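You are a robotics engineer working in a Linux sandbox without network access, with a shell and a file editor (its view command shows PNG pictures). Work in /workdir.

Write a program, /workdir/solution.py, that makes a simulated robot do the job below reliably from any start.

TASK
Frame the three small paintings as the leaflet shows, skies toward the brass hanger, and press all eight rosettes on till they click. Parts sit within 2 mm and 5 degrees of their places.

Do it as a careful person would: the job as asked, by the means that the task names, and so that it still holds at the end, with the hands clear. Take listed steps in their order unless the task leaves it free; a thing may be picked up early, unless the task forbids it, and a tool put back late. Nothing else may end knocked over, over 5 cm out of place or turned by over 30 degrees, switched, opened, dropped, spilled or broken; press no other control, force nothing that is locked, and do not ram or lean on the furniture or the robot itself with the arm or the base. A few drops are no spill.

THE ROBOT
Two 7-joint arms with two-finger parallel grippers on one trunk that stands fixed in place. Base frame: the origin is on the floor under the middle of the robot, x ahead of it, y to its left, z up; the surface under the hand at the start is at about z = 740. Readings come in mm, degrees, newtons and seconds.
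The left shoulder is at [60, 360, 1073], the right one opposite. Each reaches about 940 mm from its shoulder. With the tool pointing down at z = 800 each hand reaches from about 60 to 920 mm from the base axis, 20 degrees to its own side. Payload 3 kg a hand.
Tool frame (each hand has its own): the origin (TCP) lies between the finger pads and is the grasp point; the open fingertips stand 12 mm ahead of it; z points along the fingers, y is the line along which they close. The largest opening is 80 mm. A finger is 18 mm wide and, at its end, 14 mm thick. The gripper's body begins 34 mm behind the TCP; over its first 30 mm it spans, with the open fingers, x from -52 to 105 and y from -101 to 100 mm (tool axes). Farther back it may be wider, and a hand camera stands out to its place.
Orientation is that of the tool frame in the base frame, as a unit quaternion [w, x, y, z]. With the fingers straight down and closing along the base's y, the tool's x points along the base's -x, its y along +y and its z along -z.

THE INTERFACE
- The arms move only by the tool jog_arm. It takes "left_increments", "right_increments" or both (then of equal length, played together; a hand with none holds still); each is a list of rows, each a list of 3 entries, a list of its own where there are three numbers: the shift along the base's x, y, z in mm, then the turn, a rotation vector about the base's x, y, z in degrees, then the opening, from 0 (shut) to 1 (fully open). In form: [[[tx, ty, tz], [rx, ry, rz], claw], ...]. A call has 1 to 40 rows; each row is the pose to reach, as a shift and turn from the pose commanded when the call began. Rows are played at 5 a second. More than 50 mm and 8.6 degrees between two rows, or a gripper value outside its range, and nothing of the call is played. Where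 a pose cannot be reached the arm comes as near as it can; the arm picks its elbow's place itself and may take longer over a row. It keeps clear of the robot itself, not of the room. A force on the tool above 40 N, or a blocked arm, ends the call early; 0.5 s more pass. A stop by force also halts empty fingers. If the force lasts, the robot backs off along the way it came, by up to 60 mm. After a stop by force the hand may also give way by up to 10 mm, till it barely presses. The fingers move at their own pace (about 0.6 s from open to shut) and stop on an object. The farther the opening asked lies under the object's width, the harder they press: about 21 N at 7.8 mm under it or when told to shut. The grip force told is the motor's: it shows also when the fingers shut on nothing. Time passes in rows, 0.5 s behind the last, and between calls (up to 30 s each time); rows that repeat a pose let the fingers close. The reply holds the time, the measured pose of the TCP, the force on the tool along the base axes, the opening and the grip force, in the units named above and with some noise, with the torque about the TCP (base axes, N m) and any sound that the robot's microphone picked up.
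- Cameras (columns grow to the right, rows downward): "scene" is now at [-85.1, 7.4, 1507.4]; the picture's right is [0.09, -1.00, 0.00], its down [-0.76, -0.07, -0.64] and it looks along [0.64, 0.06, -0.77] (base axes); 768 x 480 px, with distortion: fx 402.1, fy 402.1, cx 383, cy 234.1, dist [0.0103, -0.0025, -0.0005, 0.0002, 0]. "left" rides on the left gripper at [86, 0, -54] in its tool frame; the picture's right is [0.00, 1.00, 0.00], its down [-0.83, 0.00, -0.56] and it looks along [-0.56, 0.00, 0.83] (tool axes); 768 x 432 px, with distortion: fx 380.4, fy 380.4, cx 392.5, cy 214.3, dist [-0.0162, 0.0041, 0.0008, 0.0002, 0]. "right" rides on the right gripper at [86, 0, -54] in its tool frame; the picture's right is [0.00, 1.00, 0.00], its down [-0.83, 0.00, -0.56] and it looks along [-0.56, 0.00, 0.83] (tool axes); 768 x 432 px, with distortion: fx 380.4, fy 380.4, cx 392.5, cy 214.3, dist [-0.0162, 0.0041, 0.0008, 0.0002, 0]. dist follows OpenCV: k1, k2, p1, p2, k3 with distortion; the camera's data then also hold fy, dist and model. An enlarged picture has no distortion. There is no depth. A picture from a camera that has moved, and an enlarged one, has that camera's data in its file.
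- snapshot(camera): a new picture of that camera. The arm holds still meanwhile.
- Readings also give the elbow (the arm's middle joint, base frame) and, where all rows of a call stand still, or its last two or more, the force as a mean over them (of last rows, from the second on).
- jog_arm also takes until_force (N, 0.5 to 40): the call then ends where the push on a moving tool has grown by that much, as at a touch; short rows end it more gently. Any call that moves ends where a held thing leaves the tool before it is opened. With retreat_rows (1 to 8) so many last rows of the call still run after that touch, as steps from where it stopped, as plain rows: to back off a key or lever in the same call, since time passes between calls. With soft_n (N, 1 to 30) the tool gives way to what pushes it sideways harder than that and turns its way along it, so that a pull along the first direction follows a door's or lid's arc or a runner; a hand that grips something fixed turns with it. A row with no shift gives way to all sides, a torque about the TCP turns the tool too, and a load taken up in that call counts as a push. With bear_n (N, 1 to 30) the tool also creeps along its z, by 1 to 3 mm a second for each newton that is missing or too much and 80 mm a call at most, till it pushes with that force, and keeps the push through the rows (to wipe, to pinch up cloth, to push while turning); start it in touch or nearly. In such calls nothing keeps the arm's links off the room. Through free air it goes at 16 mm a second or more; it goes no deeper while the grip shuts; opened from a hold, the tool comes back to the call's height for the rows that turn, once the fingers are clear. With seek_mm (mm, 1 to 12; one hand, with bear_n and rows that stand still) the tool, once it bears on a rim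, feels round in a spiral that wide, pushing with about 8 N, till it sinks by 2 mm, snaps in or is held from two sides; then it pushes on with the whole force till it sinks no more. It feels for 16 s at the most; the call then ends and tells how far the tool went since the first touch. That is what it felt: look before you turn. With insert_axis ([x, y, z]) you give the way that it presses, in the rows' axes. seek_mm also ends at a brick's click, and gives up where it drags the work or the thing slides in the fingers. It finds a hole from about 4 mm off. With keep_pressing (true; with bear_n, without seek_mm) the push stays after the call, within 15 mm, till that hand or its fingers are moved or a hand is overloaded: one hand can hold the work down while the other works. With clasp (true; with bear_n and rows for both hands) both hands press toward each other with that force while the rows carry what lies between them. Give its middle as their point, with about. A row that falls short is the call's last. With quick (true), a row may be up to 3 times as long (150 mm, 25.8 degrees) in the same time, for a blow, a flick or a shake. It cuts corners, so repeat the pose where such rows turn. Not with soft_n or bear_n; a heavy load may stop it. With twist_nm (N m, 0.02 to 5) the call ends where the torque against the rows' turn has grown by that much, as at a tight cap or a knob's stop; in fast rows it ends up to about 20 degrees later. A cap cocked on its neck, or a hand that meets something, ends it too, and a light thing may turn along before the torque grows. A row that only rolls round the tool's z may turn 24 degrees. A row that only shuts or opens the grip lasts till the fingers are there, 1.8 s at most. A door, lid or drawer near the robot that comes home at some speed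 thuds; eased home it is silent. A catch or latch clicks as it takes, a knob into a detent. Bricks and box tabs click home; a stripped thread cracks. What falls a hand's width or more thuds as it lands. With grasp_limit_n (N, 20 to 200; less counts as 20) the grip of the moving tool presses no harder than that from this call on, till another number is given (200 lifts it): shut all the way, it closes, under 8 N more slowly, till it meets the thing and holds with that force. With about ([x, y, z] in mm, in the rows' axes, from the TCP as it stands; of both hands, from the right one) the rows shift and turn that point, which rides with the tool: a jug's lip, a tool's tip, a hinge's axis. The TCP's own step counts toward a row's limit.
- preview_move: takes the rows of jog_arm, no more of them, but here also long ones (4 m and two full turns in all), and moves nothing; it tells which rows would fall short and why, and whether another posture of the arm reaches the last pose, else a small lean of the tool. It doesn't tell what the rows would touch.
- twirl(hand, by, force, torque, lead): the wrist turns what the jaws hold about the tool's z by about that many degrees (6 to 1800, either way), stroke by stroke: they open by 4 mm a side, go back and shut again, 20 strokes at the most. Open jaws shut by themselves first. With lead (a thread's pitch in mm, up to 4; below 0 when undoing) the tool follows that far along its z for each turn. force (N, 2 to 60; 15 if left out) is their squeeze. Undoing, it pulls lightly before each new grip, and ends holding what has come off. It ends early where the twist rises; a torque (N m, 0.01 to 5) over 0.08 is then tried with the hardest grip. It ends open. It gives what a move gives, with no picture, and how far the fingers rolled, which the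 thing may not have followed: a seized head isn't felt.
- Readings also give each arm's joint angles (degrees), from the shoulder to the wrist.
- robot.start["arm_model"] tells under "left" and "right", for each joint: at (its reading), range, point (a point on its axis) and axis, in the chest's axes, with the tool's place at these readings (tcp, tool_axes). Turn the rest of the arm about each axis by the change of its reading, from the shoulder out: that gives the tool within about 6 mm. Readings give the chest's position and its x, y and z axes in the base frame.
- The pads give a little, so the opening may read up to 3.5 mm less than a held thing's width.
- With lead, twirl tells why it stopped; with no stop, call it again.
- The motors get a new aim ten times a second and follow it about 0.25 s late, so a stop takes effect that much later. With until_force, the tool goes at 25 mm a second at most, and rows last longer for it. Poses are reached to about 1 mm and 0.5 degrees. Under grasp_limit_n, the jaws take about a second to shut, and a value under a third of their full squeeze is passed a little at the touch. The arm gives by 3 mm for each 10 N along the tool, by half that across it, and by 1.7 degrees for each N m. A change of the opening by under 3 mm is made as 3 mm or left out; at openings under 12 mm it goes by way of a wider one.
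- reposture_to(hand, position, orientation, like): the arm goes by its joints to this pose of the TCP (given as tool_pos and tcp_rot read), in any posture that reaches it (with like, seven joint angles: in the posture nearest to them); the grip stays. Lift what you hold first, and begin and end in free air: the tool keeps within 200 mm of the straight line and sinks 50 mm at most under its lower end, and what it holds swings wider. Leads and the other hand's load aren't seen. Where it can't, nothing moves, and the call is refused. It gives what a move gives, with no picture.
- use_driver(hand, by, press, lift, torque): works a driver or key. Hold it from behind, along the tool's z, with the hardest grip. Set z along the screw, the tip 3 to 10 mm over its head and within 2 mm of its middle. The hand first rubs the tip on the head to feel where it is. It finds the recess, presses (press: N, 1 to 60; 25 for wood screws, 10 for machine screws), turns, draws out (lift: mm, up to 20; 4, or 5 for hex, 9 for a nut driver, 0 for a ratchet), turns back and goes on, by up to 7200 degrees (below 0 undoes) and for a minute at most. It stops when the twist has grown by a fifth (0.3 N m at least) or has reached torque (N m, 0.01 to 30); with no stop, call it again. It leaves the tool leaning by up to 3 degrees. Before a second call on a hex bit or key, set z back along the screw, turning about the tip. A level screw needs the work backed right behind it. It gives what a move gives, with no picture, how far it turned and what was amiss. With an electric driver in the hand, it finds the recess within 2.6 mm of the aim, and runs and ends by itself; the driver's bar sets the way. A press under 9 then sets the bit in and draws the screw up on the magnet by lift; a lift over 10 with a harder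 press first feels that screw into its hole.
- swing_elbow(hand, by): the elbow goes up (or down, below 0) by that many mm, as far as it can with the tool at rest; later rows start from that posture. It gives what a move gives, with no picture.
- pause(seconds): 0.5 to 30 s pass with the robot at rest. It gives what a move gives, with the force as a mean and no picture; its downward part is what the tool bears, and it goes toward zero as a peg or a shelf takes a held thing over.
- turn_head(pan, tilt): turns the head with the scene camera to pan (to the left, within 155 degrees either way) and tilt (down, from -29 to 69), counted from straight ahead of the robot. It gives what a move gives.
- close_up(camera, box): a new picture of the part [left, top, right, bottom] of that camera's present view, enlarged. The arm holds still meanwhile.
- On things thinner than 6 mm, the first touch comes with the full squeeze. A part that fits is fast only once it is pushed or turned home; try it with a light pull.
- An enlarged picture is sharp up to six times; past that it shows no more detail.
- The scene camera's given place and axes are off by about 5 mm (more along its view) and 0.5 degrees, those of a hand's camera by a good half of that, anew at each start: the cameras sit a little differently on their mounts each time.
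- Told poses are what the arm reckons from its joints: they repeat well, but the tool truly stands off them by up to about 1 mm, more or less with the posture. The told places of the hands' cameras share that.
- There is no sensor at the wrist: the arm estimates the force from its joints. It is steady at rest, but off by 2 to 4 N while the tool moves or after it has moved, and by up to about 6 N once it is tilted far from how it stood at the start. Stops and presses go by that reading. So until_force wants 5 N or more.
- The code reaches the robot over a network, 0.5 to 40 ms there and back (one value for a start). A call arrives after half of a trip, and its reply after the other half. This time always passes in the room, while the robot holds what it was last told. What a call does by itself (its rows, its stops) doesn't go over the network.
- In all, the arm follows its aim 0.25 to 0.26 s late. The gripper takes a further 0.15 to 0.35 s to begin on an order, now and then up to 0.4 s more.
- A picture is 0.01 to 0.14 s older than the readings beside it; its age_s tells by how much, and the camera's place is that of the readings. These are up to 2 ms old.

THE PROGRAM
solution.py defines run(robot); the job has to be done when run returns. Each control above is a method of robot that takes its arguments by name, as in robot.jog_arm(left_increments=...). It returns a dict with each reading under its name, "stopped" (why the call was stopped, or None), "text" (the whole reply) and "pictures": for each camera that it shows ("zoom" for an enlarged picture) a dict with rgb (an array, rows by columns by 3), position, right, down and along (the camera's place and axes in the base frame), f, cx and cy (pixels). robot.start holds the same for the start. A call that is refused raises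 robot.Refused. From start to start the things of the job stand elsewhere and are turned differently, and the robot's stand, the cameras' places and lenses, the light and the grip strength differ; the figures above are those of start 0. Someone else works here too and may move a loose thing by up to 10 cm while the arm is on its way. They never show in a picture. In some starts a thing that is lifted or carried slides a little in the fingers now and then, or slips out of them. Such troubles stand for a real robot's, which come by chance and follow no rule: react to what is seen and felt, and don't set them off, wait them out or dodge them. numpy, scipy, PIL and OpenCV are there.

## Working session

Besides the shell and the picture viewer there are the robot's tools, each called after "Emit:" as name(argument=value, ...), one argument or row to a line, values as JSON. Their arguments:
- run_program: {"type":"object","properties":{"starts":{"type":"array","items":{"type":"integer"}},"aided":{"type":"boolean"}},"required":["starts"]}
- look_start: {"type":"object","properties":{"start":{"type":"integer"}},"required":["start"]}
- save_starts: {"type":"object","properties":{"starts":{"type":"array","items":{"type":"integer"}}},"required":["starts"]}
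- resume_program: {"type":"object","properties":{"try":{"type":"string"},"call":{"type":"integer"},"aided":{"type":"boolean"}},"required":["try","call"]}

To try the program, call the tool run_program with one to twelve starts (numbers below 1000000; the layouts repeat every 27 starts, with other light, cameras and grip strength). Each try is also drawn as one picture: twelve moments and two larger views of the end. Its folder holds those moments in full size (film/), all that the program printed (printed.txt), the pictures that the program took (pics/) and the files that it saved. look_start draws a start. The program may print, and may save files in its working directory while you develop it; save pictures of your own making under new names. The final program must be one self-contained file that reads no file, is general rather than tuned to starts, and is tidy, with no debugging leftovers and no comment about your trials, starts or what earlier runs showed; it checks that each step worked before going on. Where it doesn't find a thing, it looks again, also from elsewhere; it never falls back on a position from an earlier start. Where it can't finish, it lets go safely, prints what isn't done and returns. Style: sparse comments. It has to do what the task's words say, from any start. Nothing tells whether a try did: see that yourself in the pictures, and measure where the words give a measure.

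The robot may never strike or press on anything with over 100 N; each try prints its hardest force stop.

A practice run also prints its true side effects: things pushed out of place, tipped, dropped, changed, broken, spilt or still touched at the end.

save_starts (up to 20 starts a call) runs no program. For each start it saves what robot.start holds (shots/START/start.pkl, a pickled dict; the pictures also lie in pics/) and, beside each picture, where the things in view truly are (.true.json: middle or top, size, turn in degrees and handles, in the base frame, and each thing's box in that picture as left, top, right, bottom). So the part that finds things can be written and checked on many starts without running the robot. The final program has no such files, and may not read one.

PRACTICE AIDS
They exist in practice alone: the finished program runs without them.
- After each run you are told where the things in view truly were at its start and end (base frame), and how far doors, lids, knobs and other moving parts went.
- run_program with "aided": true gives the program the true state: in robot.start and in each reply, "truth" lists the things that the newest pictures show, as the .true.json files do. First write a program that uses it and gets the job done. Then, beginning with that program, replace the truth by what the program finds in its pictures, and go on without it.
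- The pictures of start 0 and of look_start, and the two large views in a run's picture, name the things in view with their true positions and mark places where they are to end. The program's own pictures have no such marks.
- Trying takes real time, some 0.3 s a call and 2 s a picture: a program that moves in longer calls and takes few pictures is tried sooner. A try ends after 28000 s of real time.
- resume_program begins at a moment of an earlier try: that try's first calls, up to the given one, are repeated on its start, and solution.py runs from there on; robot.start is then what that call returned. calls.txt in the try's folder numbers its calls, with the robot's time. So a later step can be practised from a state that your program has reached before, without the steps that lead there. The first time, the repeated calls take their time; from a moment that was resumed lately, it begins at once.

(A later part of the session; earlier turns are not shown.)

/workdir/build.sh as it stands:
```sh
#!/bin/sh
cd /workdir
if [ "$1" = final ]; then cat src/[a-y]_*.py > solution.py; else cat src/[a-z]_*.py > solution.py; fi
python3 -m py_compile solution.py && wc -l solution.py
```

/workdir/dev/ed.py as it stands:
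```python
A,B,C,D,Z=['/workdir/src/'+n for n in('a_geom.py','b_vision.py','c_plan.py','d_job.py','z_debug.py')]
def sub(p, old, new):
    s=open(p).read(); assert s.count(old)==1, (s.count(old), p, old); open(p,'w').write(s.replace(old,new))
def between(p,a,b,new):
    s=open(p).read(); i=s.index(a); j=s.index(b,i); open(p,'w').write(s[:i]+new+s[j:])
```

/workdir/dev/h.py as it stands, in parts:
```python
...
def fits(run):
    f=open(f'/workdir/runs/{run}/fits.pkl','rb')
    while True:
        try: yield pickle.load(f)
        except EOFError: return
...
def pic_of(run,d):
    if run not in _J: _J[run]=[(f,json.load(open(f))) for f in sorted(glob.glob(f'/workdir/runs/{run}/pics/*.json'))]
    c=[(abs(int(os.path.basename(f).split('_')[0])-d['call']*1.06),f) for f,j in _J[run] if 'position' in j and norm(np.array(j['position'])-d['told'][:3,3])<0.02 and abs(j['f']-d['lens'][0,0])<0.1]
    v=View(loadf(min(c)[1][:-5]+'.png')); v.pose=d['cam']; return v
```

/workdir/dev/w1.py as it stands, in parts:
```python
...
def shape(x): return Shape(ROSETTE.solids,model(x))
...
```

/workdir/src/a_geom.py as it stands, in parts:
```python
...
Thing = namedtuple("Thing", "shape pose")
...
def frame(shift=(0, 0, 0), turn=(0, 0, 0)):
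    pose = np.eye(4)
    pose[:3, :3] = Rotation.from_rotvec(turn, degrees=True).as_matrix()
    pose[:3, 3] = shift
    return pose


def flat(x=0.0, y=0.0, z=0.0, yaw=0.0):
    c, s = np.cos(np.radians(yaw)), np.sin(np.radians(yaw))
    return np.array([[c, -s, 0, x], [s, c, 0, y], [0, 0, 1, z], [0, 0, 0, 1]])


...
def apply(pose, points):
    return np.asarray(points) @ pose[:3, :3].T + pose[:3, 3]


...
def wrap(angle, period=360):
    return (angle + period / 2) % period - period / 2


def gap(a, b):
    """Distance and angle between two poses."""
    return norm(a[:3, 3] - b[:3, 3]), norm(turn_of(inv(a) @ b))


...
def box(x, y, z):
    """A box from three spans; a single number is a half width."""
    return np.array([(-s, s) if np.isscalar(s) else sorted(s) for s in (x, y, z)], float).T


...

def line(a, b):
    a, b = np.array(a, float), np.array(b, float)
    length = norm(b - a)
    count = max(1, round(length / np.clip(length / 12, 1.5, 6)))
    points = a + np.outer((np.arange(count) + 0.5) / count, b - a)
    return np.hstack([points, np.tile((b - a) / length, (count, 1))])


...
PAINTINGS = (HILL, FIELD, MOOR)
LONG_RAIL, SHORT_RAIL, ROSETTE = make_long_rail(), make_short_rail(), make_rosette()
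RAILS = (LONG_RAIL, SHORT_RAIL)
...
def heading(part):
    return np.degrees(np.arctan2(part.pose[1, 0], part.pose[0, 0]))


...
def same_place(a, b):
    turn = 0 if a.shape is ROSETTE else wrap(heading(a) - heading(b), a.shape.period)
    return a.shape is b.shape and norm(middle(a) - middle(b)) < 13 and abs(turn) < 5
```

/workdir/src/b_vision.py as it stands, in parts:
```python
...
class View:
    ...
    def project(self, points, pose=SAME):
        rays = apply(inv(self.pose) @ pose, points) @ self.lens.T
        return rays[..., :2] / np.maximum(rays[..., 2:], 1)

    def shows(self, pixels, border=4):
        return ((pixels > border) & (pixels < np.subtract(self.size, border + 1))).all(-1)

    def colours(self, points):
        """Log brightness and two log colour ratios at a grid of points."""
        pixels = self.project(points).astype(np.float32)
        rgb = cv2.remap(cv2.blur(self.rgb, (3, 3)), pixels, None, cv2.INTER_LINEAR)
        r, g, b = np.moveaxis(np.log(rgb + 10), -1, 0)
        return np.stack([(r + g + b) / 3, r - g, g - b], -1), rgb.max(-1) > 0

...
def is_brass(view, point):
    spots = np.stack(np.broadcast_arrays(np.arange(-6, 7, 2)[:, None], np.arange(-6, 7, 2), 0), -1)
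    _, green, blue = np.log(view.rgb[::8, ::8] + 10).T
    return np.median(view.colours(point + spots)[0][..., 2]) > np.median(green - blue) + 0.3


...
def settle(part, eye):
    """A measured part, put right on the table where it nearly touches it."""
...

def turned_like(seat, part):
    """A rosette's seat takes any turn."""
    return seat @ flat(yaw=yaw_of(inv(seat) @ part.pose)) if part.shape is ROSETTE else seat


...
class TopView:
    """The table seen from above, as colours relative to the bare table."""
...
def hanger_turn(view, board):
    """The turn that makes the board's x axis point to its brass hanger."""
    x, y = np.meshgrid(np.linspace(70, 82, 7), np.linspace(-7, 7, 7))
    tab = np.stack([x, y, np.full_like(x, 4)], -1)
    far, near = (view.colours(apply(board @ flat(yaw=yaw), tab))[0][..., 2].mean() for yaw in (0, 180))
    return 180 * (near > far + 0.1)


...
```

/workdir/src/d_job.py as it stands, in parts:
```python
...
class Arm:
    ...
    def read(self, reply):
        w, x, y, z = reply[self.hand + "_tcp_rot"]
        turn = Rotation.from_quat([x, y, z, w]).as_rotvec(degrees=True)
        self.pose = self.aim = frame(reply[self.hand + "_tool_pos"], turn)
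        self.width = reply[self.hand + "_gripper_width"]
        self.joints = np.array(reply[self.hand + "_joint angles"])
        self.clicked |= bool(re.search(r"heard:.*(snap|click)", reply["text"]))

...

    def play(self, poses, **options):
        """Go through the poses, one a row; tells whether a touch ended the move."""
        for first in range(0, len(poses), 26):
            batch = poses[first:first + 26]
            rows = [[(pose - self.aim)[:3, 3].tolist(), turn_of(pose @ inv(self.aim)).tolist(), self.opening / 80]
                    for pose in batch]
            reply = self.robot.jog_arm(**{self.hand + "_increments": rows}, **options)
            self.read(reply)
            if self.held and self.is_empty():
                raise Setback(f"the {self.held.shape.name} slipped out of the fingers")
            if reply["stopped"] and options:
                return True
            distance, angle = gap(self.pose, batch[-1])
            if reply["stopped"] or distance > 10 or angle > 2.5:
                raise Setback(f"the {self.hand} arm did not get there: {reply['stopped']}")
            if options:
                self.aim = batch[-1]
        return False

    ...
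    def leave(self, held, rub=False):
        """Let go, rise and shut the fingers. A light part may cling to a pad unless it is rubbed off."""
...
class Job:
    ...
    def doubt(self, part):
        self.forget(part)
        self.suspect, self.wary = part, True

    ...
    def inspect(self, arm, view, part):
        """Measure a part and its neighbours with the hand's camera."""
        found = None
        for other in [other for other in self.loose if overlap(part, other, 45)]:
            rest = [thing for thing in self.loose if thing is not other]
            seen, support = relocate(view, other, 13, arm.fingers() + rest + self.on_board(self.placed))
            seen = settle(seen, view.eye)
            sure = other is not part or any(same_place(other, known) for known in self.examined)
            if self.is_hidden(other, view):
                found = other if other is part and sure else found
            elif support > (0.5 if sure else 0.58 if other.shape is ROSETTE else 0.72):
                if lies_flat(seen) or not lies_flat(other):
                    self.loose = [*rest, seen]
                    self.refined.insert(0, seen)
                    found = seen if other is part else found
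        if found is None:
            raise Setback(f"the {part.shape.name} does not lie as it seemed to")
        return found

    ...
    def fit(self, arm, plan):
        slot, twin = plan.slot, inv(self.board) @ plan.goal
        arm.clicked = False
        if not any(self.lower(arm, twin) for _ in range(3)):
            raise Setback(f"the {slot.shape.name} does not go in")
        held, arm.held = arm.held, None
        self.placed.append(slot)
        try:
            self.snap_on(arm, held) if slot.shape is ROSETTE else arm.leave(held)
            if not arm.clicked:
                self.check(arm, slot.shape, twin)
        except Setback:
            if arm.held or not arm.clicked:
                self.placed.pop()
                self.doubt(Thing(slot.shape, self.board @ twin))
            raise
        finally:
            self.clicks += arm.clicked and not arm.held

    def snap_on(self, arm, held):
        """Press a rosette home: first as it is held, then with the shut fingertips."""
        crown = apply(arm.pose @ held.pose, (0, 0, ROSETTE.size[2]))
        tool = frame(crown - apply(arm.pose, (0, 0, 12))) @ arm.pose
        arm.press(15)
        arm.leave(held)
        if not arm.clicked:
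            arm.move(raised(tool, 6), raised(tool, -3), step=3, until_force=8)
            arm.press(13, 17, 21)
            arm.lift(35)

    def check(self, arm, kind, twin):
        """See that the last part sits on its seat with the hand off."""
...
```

```bash
cd /workdir && for r in runs/0{18,19,23,28}_*; do echo "== $r: $(grep -c INJECT $r/log.txt) inj"; grep SETBACK $r/log.txt | sort | uniq -c; done; cat runs/028_start24/printed.txt
```

```text
== runs/018_start1: 7 inj
      1 SETBACK the hill painting slipped out of the fingers
      2 SETBACK the rosette does not lie as it seemed to
      3 SETBACK the rosette slipped out of the fingers
      1 SETBACK the short rail does not lie as it seemed to
      3 SETBACK the short rail slipped out of the fingers
== runs/018_start7: 6 inj
      1 SETBACK the frame cannot be made out
      1 SETBACK the left arm did not get there: stopped in row 3 (left hand): the held thing left the tool; the commanded pose is now the measured one
      1 SETBACK the left arm did not get there: stopped in row 5 (left hand): the force on the tool passed its limit at 42 N (the readings are from after the stop); the commanded pose is now the measured one
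      1 SETBACK the long rail slipped out of the fingers
      2 SETBACK the moor painting slipped out of the fingers
      6 SETBACK the rosette does not lie as it seemed to
      3 SETBACK the rosette is not where it was
      2 SETBACK the rosette slipped out of the fingers
      3 SETBACK the short rail slipped out of the fingers
== runs/019_start2: 9 inj
      1 SETBACK the field painting slipped out of the fingers
      3 SETBACK the fingers met something beside the rosette
      1 SETBACK the hill painting slipped out of the fingers
      2 SETBACK the long rail slipped out of the fingers
      1 SETBACK the moor painting slipped out of the fingers
      3 SETBACK the rosette is not where it was
      3 SETBACK the rosette slipped out of the fingers
      1 SETBACK the short rail slipped out of the fingers
     13 SETBACK there is no rosette within reach
== runs/019_start7: 9 inj
      1 SETBACK the long rail slipped out of the fingers
      1 SETBACK the moor painting slipped out of the fingers
      1 SETBACK the rosette does not lie as it seemed to
      4 SETBACK the rosette slipped out of the fingers
      3 SETBACK the short rail slipped out of the fingers
     14 SETBACK there is no rosette within reach
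== runs/019_start9: 10 inj
      1 SETBACK the moor painting slipped out of the fingers
      1 SETBACK the right arm did not get there: None
      5 SETBACK the rosette slipped out of the fingers
      2 SETBACK the short rail does not lie as it seemed to
      3 SETBACK the short rail slipped out of the fingers
== runs/023_start12: 0 inj
      1 SETBACK the hill painting does not go in
      1 SETBACK the right arm did not get there: stopped in row 2 (right hand): the force on the tool passed its limit at 40 N (the readings are from after the stop); the commanded pose is now the measured one
      1 SETBACK the right arm did not get there: stopped in row 3 (right hand): the force on the tool passed its limit at 40 N (the readings are from after the stop); the commanded pose is now the measured one
== runs/023_start14: 0 inj
      1 SETBACK the left arm did not get there: stopped in row 9 (left hand): the held thing left the tool; the commanded pose is now the measured one
      1 SETBACK the moor painting slipped out of the fingers
      1 SETBACK the rosette slipped out of the fingers
== runs/023_start15: 0 inj
      1 SETBACK the right arm did not get there: stopped in row 4 (right hand): the held thing left the tool; the commanded pose is now the measured one
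== runs/023_start16: 0 inj
== runs/023_start17: 0 inj
     13 SETBACK the rosette cannot be gripped
      1 SETBACK the rosette does not lie as it seemed to
== runs/023_start18: 0 inj
== runs/028_start19: 0 inj
== runs/028_start20: 0 inj
== runs/028_start21: 0 inj
== runs/028_start23: 0 inj
== runs/028_start24: 0 inj
== runs/028_start25: 0 inj
      2 SETBACK the rosette slipped out of the fingers
== runs/028_start26: 0 inj
      1 SETBACK the short rail is not where it was
The frame is assembled.
```

```bash
cd /workdir && cat > dev/w3.py <<'EOF'
exec(open('/workdir/dev/h.py').read())
res={k:[] for k in PAINTINGS}
for run in sorted(glob.glob('/workdir/runs/02[38]_start*')):
    r=os.path.basename(run)
    done=set()
    for d in fits(r):
        if 'painting' not in d['name'] or d['spread'][0]!=13 or d['spread'][2]!=0.3: continue
        kind=[k for k in PAINTINGS if k.name==d['name']][0]
        try: v=pic_of(r,d)
        except ValueError: continue
        pose=d['out']@frame((0,0,-4.5))
        x,y=np.meshgrid(np.linspace(18,36,7),np.linspace(-22,22,9))
        P=np.stack([x,y,np.full_like(x,9)],-1)
        a,b=(np.median(v.colours(apply(pose@flat(yaw=t),P))[0],(0,1)) for t in (0,180))
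        e=(kind.bands[2]-kind.bands[0])*TopView.WEIGHTS
        res[kind].append(np.r_[a-b,((a-b)*TopView.WEIGHTS)@e/(e@e), v.shows(v.project(P,pose)).mean(), v.shows(v.project(P,pose@flat(yaw=180))).mean()])
for k in res: print(k.name, k.bands[2]-k.bands[0]); print(np.percentile(res[k],[0,10,50,90,100],axis=0),len(res[k]))
EOF
timeout 560 python3 dev/w3.py
```

```text
hill painting [ 0.4   0.03 -0.36]
[[-0.24  0.   -0.6   1.02  1.    1.  ]
 [-0.11  0.01 -0.54  1.09  1.    1.  ]
 [ 0.4   0.03 -0.47  1.29  1.    1.  ]
 [ 0.74  0.04 -0.4   1.42  1.    1.  ]
 [ 1.19  0.06 -0.37  1.74  1.    1.  ]] 17
field painting [ 0.35 -0.17 -0.5 ]
[[-0.28 -0.18 -0.63  0.    0.44  0.  ]
 [-0.17 -0.17 -0.58  0.71  1.    1.  ]
 [ 0.25 -0.16 -0.43  0.87  1.    1.  ]
 [ 0.67 -0.14 -0.35  1.13  1.    1.  ]
 [ 0.72  0.    0.    1.24  1.    1.  ]] 15
moor painting [ 0.16 -0.13  0.05]
[[-0.53 -0.23 -0.01  0.76  1.    1.  ]
 [-0.1  -0.21 -0.    0.85  1.    1.  ]
 [ 0.42 -0.16  0.01  1.18  1.    1.  ]
 [ 0.64 -0.12  0.03  1.59  1.    1.  ]
 [ 0.84 -0.1   0.04  1.82  1.    1.  ]] 17
```

```bash
cd /workdir && cp -r src tmp/src_028 && cat > tmp/p1.py <<'EOF'
exec(open('/workdir/dev/ed.py').read())
sub(A,"wrap(heading(a) - heading(b), a.shape.period)","wrap(heading(a) - heading(b), 180)")
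sub(B,'''def turned_like(seat, part):''','''def sky_first(view, part):
    """A fitted painting, turned round if its colours show the sky at the other end."""
    (front, front_shown), (back, back_shown) = (view.colours(apply(part.pose @ flat(yaw=yaw), patch((18, 36), 22, 9)))
                                                for yaw in (0, 180))
    expected = (part.shape.bands[-1] - part.shape.bands[0])[1:]
    seen = np.median(front - back, (0, 1))[1:]
    backward = np.all(front_shown & back_shown) and seen @ expected < -0.3 * expected @ expected
    return part._replace(pose=part.pose @ flat(yaw=180 * backward))


def turned_like(seat, part):''')
sub(A,'''def line(a, b):''','''def patch(x, y, z):
    """A level grid of points over two spans."""
    xs, ys = np.linspace(*box(x, y, 0)[:, :2], 7).T
    return np.stack(np.broadcast_arrays(xs[:, None], ys, z), -1)


def line(a, b):''')
sub(B,'''    spots = np.stack(np.broadcast_arrays(np.arange(-6, 7, 2)[:, None], np.arange(-6, 7, 2), 0), -1)
''','')
sub(B,"view.colours(point + spots)","view.colours(point + patch(6, 6, 0))")
sub(B,'''    x, y = np.meshgrid(np.linspace(70, 82, 7), np.linspace(-7, 7, 7))
    tab = np.stack([x, y, np.full_like(x, 4)], -1)
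''','''    tab = patch((70, 82), 7, 4)
''')
sub(D,"seen = settle(seen, view.eye)\n","seen = sky_first(view, settle(seen, view.eye))\n")
between(D,"        try:\n            self.snap_on(arm, held) if","    def snap_on",'''        try:
            self.snap_on(arm, held) if slot.shape is ROSETTE else arm.leave(held)
            if not arm.has_snapped(held):
                self.check(arm, slot.shape, twin)
        except Setback:
            if not arm.has_snapped(held):
                self.placed.pop()
                self.doubt(Thing(slot.shape, self.board @ twin))
            raise
        finally:
            self.clicks += arm.has_snapped(held)

''')
sub(D,'''    def play(self, poses''','''    def has_snapped(self, part):
        return part.shape is ROSETTE and self.clicked and not self.held

    def play(self, poses''')
EOF
python3 tmp/p1.py && ./build.sh && awk 'length>118 {print FILENAME": "FNR": "length}' src/[a-d]*.py; cat > dev/w4.py <<'EOF'
exec(open('/workdir/dev/h.py').read())
print(patch((18,36),22,9)[[0,-1]][:,[0,-1]], patch(6,6,0).shape)
n=ok=fl=0
for run in sorted(glob.glob('/workdir/runs/028_start*')):
    r=os.path.basename(run)
    for d in fits(r):
        if d['spread'][0]!=13 or d['spread'][2]!=0.3: continue
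        kind=[k for k in (*PAINTINGS,ROSETTE,*RAILS) if k.name==d['name']][0]
        try: v=pic_of(r,d)
        except ValueError: continue
        pose=d['out']@frame((0,0,-kind.size[2]/2))
        a=sky_first(v,Thing(kind,pose)); b=sky_first(v,Thing(kind,pose@flat(yaw=180)))
        n+=1; ok+=gap(a.pose,pose)[1]<1
        if kind in PAINTINGS: fl+=1; print(kind.name[:4], round(gap(b.pose,pose)[1]),end='; ')
print(n,ok,fl)
EOF
timeout 560 python3 dev/w4.py
```

```text
1805 solution.py
[[[ 18. -22.   9.]
  [ 18.  22.   9.]]

 [[ 36. -22.   9.]
  [ 36.  22.   9.]]] (7, 7, 3)
hill 0; fiel 0; hill 0; moor 0; hill 0; hill 0; moor 0; hill 0; fiel 0; moor 0; fiel 180; hill 0; fiel 0; moor 0; fiel 0; hill 0; moor 0; fiel 0; hill 0; hill 0; fiel 0; moor 0; moor 0; fiel 0; hill 0; 175 175 25
```

Emit:
run_program(
  starts=[98,39,40,49,27,28,29,30],
  aided=true,
)

```text
start 98: the program ran to its end; ended at 994 s after 640 calls; force stops 0; side effects: none; picture: runs/029_start98/film.png
truly, at the start (base frame, mm): small hill painting middle [501.0, -44.0, 744.0], turned -31.0 degrees; small field painting middle [570.0, -432.0, 744.0], turned 100.0 degrees; small moor painting middle [466.0, -229.0, 744.0], turned -65.0 degrees; long frame rail middle [591.0, 417.0, 749.0], turned 95.0 degrees; long frame rail middle [482.0, 274.0, 749.0], turned -79.0 degrees; short frame rail middle [792.0, 238.0, 749.0], turned 6.0 degrees; short frame rail middle [797.0, 327.0, 749.0], turned 172.0 degrees; short frame rail middle [784.0, 489.0, 749.0], turned 160.0 degrees; short frame rail middle [724.0, 399.0, 749.0], turned -5.0 degrees; brass rosette middle [559.0, 43.0, 747.0], turned -108.0 degrees; brass rosette middle [664.0, -189.0, 747.0], turned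 -102.0 degrees; brass rosette middle [698.0, -266.0, 747.0], turned 158.0 degrees; brass rosette middle [575.0, -245.0, 747.0], turned -110.0 degrees; brass rosette middle [684.0, -341.0, 747.0], turned 160.0 degrees; brass rosette middle [691.0, -142.0, 747.0], turned -120.0 degrees; brass rosette middle [892.0, -308.0, 747.0], turned 42.0 degrees
truly, at the end (base frame, mm): small hill painting middle [660.0, 105.0, 750.0], turned -90.0 degrees; small field painting middle [660.0, 30.0, 750.0], turned -90.0 degrees; small moor painting middle [660.0, -45.0, 750.0], turned -90.0 degrees; long frame rail middle [710.0, 31.0, 758.0], turned 90.0 degrees; long frame rail middle [610.0, 30.0, 758.0], turned -90.0 degrees; short frame rail middle [660.0, -7.0, 758.0], turned 0.0 degrees; short frame rail middle [660.0, 68.0, 758.0], turned -180.0 degrees; short frame rail middle [660.0, 143.0, 758.0], turned -180.0 degrees; short frame rail middle [660.0, -82.0, 758.0], turned 0.0 degrees; brass rosette middle [709.0, 143.0, 774.0], turned -125.0 degrees; brass rosette middle [609.0, 143.0, 774.0], turned -111.0 degrees; brass rosette middle [710.0, -82.0, 774.0], turned 159.0 degrees; brass rosette middle [710.0, -7.0, 774.0], turned -127.0 degrees; brass rosette middle [610.0, -7.0, 774.0], turned 160.0 degrees; brass rosette middle [610.0, -82.0, 774.0], turned 158.0 degrees; brass rosette middle [710.0, 68.0, 774.0], turned 20.0 degrees
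162 the long rail is not where it was
The frame is assembled.

start 39: the program ran to its end; ended at 964 s after 607 calls; force stops 0; side effects: none; picture: runs/029_start39/film.png
truly, at the start (base frame, mm): small hill painting middle [671.0, -258.0, 744.0], turned 37.0 degrees; small field painting middle [464.0, -169.0, 744.0], turned -163.0 degrees; small moor painting middle [490.0, -15.0, 744.0], turned 1.0 degrees; long frame rail middle [443.0, 241.0, 749.0], turned -70.0 degrees; long frame rail middle [581.0, 395.0, 749.0], turned -109.0 degrees; short frame rail middle [891.0, 481.0, 749.0], turned 3.0 degrees; short frame rail middle [706.0, 218.0, 749.0], turned 179.0 degrees; short frame rail middle [769.0, 349.0, 749.0], turned -12.0 degrees; short frame rail middle [775.0, 423.0, 749.0], turned -5.0 degrees; brass rosette middle [495.0, -398.0, 747.0], turned 79.0 degrees; brass rosette middle [906.0, -265.0, 747.0], turned 173.0 degrees; brass rosette middle [782.0, -246.0, 747.0], turned -168.0 degrees; brass rosette middle [593.0, -343.0, 747.0], turned 111.0 degrees; brass rosette middle [826.0, -184.0, 747.0], turned 173.0 degrees; brass rosette middle [696.0, -126.0, 747.0], turned 114.0 degrees; brass rosette middle [824.0, -329.0, 747.0], turned 27.0 degrees
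truly, at the end (base frame, mm): small hill painting middle [660.0, 106.0, 750.0], turned -90.0 degrees; small field painting middle [660.0, 31.0, 750.0], turned -90.0 degrees; small moor painting middle [660.0, -44.0, 750.0], turned -90.0 degrees; long frame rail middle [710.0, 31.0, 758.0], turned -90.0 degrees; long frame rail middle [610.0, 31.0, 758.0], turned -90.0 degrees; short frame rail middle [660.0, 143.0, 758.0], turned 0.0 degrees; short frame rail middle [660.0, 68.0, 758.0], turned 180.0 degrees; short frame rail middle [660.0, -82.0, 758.0], turned 0.0 degrees; short frame rail middle [660.0, -7.0, 758.0], turned 0.0 degrees; brass rosette middle [710.0, -7.0, 774.0], turned 53.0 degrees; brass rosette middle [710.0, 143.0, 774.0], turned -162.0 degrees; brass rosette middle [610.0, 68.0, 774.0], turned -142.0 degrees; brass rosette middle [610.0, -7.0, 774.0], turned 91.0 degrees; brass rosette middle [710.0, 68.0, 774.0], turned 161.0 degrees; brass rosette middle [610.0, 143.0, 774.0], turned 18.0 degrees; brass rosette middle [710.0, -82.0, 774.0], turned 17.0 degrees
214 the short rail is not where it was
The frame is assembled.

start 40: the program ran to its end; ended at 1189 s after 720 calls; force stops 0; side effects: none; picture: runs/029_start40/film.png
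truly, at the start (base frame, mm): small hill painting middle [681.0, -244.0, 744.0], turned 90.0 degrees; small field painting middle [543.0, -458.0, 744.0], turned -45.0 degrees; small moor painting middle [448.0, -84.0, 744.0], turned -67.0 degrees; long frame rail middle [445.0, 287.0, 749.0], turned 80.0 degrees; long frame rail middle [797.0, 460.0, 749.0], turned -162.0 degrees; short frame rail middle [522.0, 83.0, 749.0], turned -95.0 degrees; short frame rail middle [838.0, 299.0, 749.0], turned 2.0 degrees; short frame rail middle [778.0, 362.0, 749.0], turned -2.0 degrees; short frame rail middle [549.0, 293.0, 749.0], turned 66.0 degrees; brass rosette middle [640.0, -385.0, 747.0], turned 142.0 degrees; brass rosette middle [701.0, -343.0, 747.0], turned 1.0 degrees; brass rosette middle [756.0, -341.0, 747.0], turned 153.0 degrees; brass rosette middle [739.0, -176.0, 747.0], turned 12.0 degrees; brass rosette middle [845.0, -305.0, 747.0], turned -27.0 degrees; brass rosette middle [542.0, -34.0, 747.0], turned -2.0 degrees; brass rosette middle [908.0, -212.0, 747.0], turned -97.0 degrees
truly, at the end (base frame, mm): small hill painting middle [660.0, 106.0, 750.0], turned -90.0 degrees; small field painting middle [660.0, 31.0, 750.0], turned -90.0 degrees; small moor painting middle [659.0, -44.0, 750.0], turned -90.0 degrees; long frame rail middle [610.0, 31.0, 758.0], turned 90.0 degrees; long frame rail middle [710.0, 30.0, 758.0], turned 90.0 degrees; short frame rail middle [660.0, -7.0, 758.0], turned 0.0 degrees; short frame rail middle [660.0, 143.0, 758.0], turned 0.0 degrees; short frame rail middle [660.0, -82.0, 758.0], turned 0.0 degrees; short frame rail middle [660.0, 68.0, 758.0], turned 180.0 degrees; brass rosette middle [610.0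, 68.0, 774.0], turned -168.0 degrees; brass rosette middle [610.0, -7.0, 774.0], turned 18.0 degrees; brass rosette middle [710.0, -7.0, 774.0], turned 174.0 degrees; brass rosette middle [610.0, -82.0, 774.0], turned 21.0 degrees; brass rosette middle [710.0, 68.0, 774.0], turned -18.0 degrees; brass rosette middle [710.0, 143.0, 774.0], turned 21.0 degrees; brass rosette middle [710.0, -82.0, 774.0], turned -159.0 degrees
38 the field painting is not where it was
The frame is assembled.

start 49: the program ran to its end; ended at 1065 s after 651 calls; force stops 0; side effects: none; picture: runs/029_start49/film.png
truly, at the start (base frame, mm): small hill painting middle [637.0, -334.0, 744.0], turned 89.0 degrees; small field painting middle [496.0, -169.0, 744.0], turned -13.0 degrees; small moor painting middle [906.0, -322.0, 744.0], turned 163.0 degrees; long frame rail middle [486.0, 292.0, 749.0], turned -94.0 degrees; long frame rail middle [607.0, 394.0, 749.0], turned -78.0 degrees; short frame rail middle [856.0, -31.0, 749.0], turned -95.0 degrees; short frame rail middle [762.0, 248.0, 749.0], turned 41.0 degrees; short frame rail middle [702.0, 454.0, 749.0], turned -101.0 degrees; short frame rail middle [811.0, 534.0, 749.0], turned -112.0 degrees; brass rosette middle [616.0, 97.0, 747.0], turned -74.0 degrees; brass rosette middle [710.0, -276.0, 747.0], turned 82.0 degrees; brass rosette middle [566.0, -32.0, 747.0], turned 88.0 degrees; brass rosette middle [437.0, -275.0, 747.0], turned -149.0 degrees; brass rosette middle [742.0, -367.0, 747.0], turned 42.0 degrees; brass rosette middle [868.0, -213.0, 747.0], turned 14.0 degrees; brass rosette middle [661.0, -161.0, 747.0], turned 4.0 degrees
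truly, at the end (base frame, mm): small hill painting middle [710.0, 105.0, 750.0], turned -90.0 degrees; small field painting middle [711.0, 30.0, 750.0], turned -90.0 degrees; small moor painting middle [711.0, -45.0, 750.0], turned -90.0 degrees; long frame rail middle [761.0, 30.0, 758.0], turned -90.0 degrees; long frame rail middle [661.0, 30.0, 758.0], turned -90.0 degrees; short frame rail middle [711.0, -82.0, 758.0], turned 180.0 degrees; short frame rail middle [711.0, 68.0, 758.0], turned 0.0 degrees; short frame rail middle [711.0, -7.0, 758.0], turned 0.0 degrees; short frame rail middle [710.0, 143.0, 758.0], turned 0.0 degrees; brass rosette middle [760.0, 143.0, 774.0], turned 163.0 degrees; brass rosette middle [660.0, -82.0, 774.0], turned 90.0 degrees; brass rosette middle [660.0, 143.0, 774.0], turned 90.0 degrees; brass rosette middle [760.0, -7.0, 774.0], turned -166.0 degrees; brass rosette middle [660.0, 68.0, 774.0], turned 33.0 degrees; brass rosette middle [760.0, 68.0, 774.0], turned 35.0 degrees; brass rosette middle [760.0, -82.0, 774.0], turned 18.0 degrees
The frame is assembled.

start 27: the program ran to its end; ended at 905 s after 592 calls; force stops 0; side effects: none; picture: runs/029_start27/film.png
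truly, at the start (base frame, mm): small hill painting middle [400.0, -10.0, 744.0], turned 111.0 degrees; small field painting middle [898.0, -295.0, 744.0], turned 149.0 degrees; small moor painting middle [529.0, -134.0, 744.0], turned -52.0 degrees; long frame rail middle [434.0, 275.0, 749.0], turned 95.0 degrees; long frame rail middle [600.0, 318.0, 749.0], turned -86.0 degrees; short frame rail middle [741.0, 214.0, 749.0], turned -1.0 degrees; short frame rail middle [749.0, 274.0, 749.0], turned 10.0 degrees; short frame rail middle [941.0, 262.0, 749.0], turned -4.0 degrees; short frame rail middle [720.0, 406.0, 749.0], turned 88.0 degrees; brass rosette middle [723.0, -267.0, 747.0], turned 98.0 degrees; brass rosette middle [414.0, -230.0, 747.0], turned -108.0 degrees; brass rosette middle [671.0, -331.0, 747.0], turned -93.0 degrees; brass rosette middle [558.0, -403.0, 747.0], turned -114.0 degrees; brass rosette middle [762.0, -197.0, 747.0], turned -132.0 degrees; brass rosette middle [669.0, -382.0, 747.0], turned -174.0 degrees; brass rosette middle [519.0, -287.0, 747.0], turned 67.0 degrees
truly, at the end (base frame, mm): small hill painting middle [660.0, 105.0, 750.0], turned -90.0 degrees; small field painting middle [661.0, 30.0, 750.0], turned -90.0 degrees; small moor painting middle [660.0, -46.0, 750.0], turned -90.0 degrees; long frame rail middle [710.0, 30.0, 758.0], turned 90.0 degrees; long frame rail middle [610.0, 29.0, 758.0], turned -90.0 degrees; short frame rail middle [661.0, -83.0, 758.0], turned 0.0 degrees; short frame rail middle [661.0, -8.0, 758.0], turned 0.0 degrees; short frame rail middle [660.0, 142.0, 758.0], turned 0.0 degrees; short frame rail middle [660.0, 67.0, 758.0], turned 180.0 degrees; brass rosette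 middle [610.0, -8.0, 774.0], turned 89.0 degrees; brass rosette middle [710.0, 142.0, 774.0], turned -54.0 degrees; brass rosette middle [710.0, 67.0, 774.0], turned -90.0 degrees; brass rosette middle [610.0, -83.0, 774.0], turned -129.0 degrees; brass rosette middle [610.0, 67.0, 774.0], turned -104.0 degrees; brass rosette middle [610.0, 142.0, 774.0], turned -145.0 degrees; brass rosette middle [710.0, -83.0, 774.0], turned 53.0 degrees
The frame is assembled.

start 28: the program ran to its end; ended at 929 s after 598 calls; force stops 0; side effects: none; picture: runs/029_start28/film.png
truly, at the start (base frame, mm): small hill painting middle [868.0, -359.0, 744.0], turned 98.0 degrees; small field painting middle [499.0, -421.0, 744.0], turned 152.0 degrees; small moor painting middle [477.0, -274.0, 744.0], turned 24.0 degrees; long frame rail middle [458.0, 284.0, 749.0], turned -2.0 degrees; long frame rail middle [455.0, 98.0, 749.0], turned -62.0 degrees; short frame rail middle [697.0, 150.0, 749.0], turned 4.0 degrees; short frame rail middle [787.0, 238.0, 749.0], turned 15.0 degrees; short frame rail middle [821.0, 356.0, 749.0], turned 7.0 degrees; short frame rail middle [527.0, 411.0, 749.0], turned 92.0 degrees; brass rosette middle [565.0, -134.0, 747.0], turned 168.0 degrees; brass rosette middle [562.0, -263.0, 747.0], turned 157.0 degrees; brass rosette middle [678.0, -198.0, 747.0], turned 128.0 degrees; brass rosette middle [759.0, -417.0, 747.0], turned -11.0 degrees; brass rosette middle [727.0, -246.0, 747.0], turned -122.0 degrees; brass rosette middle [588.0, -361.0, 747.0], turned 59.0 degrees; brass rosette middle [786.0, -283.0, 747.0], turned 80.0 degrees
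truly, at the end (base frame, mm): small hill painting middle [660.0, 55.0, 750.0], turned -90.0 degrees; small field painting middle [661.0, -21.0, 750.0], turned -90.0 degrees; small moor painting middle [660.0, -96.0, 750.0], turned -90.0 degrees; long frame rail middle [710.0, -20.0, 758.0], turned -90.0 degrees; long frame rail middle [610.0, -20.0, 758.0], turned -90.0 degrees; short frame rail middle [660.0, -133.0, 758.0], turned 180.0 degrees; short frame rail middle [660.0, -58.0, 758.0], turned 0.0 degrees; short frame rail middle [661.0, 92.0, 758.0], turned 0.0 degrees; short frame rail middle [660.0, 17.0, 758.0], turned -180.0 degrees; brass rosette middle [610.0, 92.0, 774.0], turned 162.0 degrees; brass rosette middle [610.0, -133.0, 774.0], turned 161.0 degrees; brass rosette middle [710.0, -133.0, 774.0], turned 53.0 degrees; brass rosette middle [710.0, 17.0, 774.0], turned -19.0 degrees; brass rosette middle [610.0, -58.0, 774.0], turned -125.0 degrees; brass rosette middle [710.0, -58.0, 774.0], turned 56.0 degrees; brass rosette middle [610.0, 17.0, 774.0], turned 53.0 degrees
The frame is assembled.

start 29: the program ran to its end; ended at 1448 s after 824 calls; force stops 0; side effects: none; picture: runs/029_start29/film.png
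truly, at the start (base frame, mm): small hill painting middle [877.0, -354.0, 744.0], turned -84.0 degrees; small field painting middle [495.0, -392.0, 744.0], turned -40.0 degrees; small moor painting middle [447.0, -125.0, 744.0], turned 126.0 degrees; long frame rail middle [496.0, 350.0, 749.0], turned -172.0 degrees; long frame rail middle [494.0, 114.0, 749.0], turned -104.0 degrees; short frame rail middle [663.0, 187.0, 749.0], turned -1.0 degrees; short frame rail middle [726.0, 235.0, 749.0], turned 3.0 degrees; short frame rail middle [749.0, 380.0, 749.0], turned -77.0 degrees; short frame rail middle [864.0, 437.0, 749.0], turned 134.0 degrees; brass rosette middle [334.0, -170.0, 747.0], turned -95.0 degrees; brass rosette middle [670.0, -201.0, 747.0], turned -151.0 degrees; brass rosette middle [816.0, -29.0, 747.0], turned -156.0 degrees; brass rosette middle [640.0, -442.0, 747.0], turned 105.0 degrees; brass rosette middle [624.0, -184.0, 747.0], turned -125.0 degrees; brass rosette middle [796.0, -481.0, 747.0], turned 133.0 degrees; brass rosette middle [588.0, -225.0, 747.0], turned 1.0 degrees
truly, at the end (base frame, mm): small hill painting middle [660.0, 54.0, 750.0], turned -90.0 degrees; small field painting middle [661.0, -20.0, 750.0], turned -90.0 degrees; small moor painting middle [660.0, -95.0, 750.0], turned -90.0 degrees; long frame rail middle [710.0, -20.0, 758.0], turned 90.0 degrees; long frame rail middle [610.0, -20.0, 758.0], turned -90.0 degrees; short frame rail middle [660.0, 92.0, 758.0], turned 0.0 degrees; short frame rail middle [660.0, 17.0, 758.0], turned 0.0 degrees; short frame rail middle [660.0, -58.0, 758.0], turned 0.0 degrees; short frame rail middle [660.0, -133.0, 758.0], turned 180.0 degrees; brass rosette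 middle [710.0, -133.0, 774.0], turned -51.0 degrees; brass rosette middle [610.0, -133.0, 774.0], turned -163.0 degrees; brass rosette middle [710.0, 92.0, 774.0], turned -179.0 degrees; brass rosette middle [710.0, 17.0, 774.0], turned 127.0 degrees; brass rosette middle [610.0, 92.0, 774.0], turned -132.0 degrees; brass rosette middle [610.0, 17.0, 774.0], turned 122.0 degrees; brass rosette middle [610.0, -58.0, 774.0], turned 18.0 degrees
41 the field painting slipped out of the fingers
134 the hill painting does not sit right
155 the fingers did not close on the hill painting alone
175 the fingers did not close on the hill painting alone
195 the fingers did not close on the hill painting alone
215 the fingers did not close on the hill painting alone
235 the fingers did not close on the hill painting alone
278 the hill painting slipped out of the fingers
526 the short rail slipped out of the fingers
698 the rosette is not where it was
The frame is assembled.

start 30: the program ran to its end; ended at 943 s after 588 calls; force stops 0; side effects: none; picture: runs/029_start30/film.png
truly, at the start (base frame, mm): small hill painting middle [506.0, 102.0, 744.0], turned 31.0 degrees; small field painting middle [469.0, -96.0, 744.0], turned 72.0 degrees; small moor painting middle [688.0, -286.0, 744.0], turned -138.0 degrees; long frame rail middle [556.0, 395.0, 749.0], turned -91.0 degrees; long frame rail middle [492.0, 448.0, 749.0], turned -83.0 degrees; short frame rail middle [767.0, 262.0, 749.0], turned 19.0 degrees; short frame rail middle [710.0, 357.0, 749.0], turned 0.0 degrees; short frame rail middle [744.0, 402.0, 749.0], turned -3.0 degrees; short frame rail middle [757.0, 527.0, 749.0], turned -75.0 degrees; brass rosette middle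 [570.0, -242.0, 747.0], turned 158.0 degrees; brass rosette middle [729.0, -181.0, 747.0], turned 63.0 degrees; brass rosette middle [874.0, -313.0, 747.0], turned -162.0 degrees; brass rosette middle [902.0, -231.0, 747.0], turned 169.0 degrees; brass rosette middle [812.0, 148.0, 747.0], turned -173.0 degrees; brass rosette middle [547.0, -129.0, 747.0], turned 146.0 degrees; brass rosette middle [640.0, -140.0, 747.0], turned 40.0 degrees
truly, at the end (base frame, mm): small hill painting middle [660.0, 155.0, 750.0], turned -90.0 degrees; small field painting middle [660.0, 80.0, 750.0], turned -90.0 degrees; small moor painting middle [661.0, 5.0, 750.0], turned -90.0 degrees; long frame rail middle [610.0, 81.0, 758.0], turned -90.0 degrees; long frame rail middle [710.0, 80.0, 758.0], turned -90.0 degrees; short frame rail middle [660.0, 43.0, 758.0], turned 0.0 degrees; short frame rail middle [660.0, 118.0, 758.0], turned 0.0 degrees; short frame rail middle [660.0, 193.0, 758.0], turned 0.0 degrees; short frame rail middle [661.0, -32.0, 758.0], turned 0.0 degrees; brass rosette middle [610.0, -32.0, 774.0], turned 160.0 degrees; brass rosette middle [610.0, 43.0, 774.0], turned 85.0 degrees; brass rosette middle [710.0, 43.0, 774.0], turned -161.0 degrees; brass rosette middle [710.0, 118.0, 774.0], turned 162.0 degrees; brass rosette middle [610.0, 193.0, 774.0], turned -162.0 degrees; brass rosette middle [710.0, 193.0, 774.0], turned 161.0 degrees; brass rosette middle [610.0, 118.0, 774.0], turned 34.0 degrees
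125 the rosette is not where it was
The frame is assembled.
```

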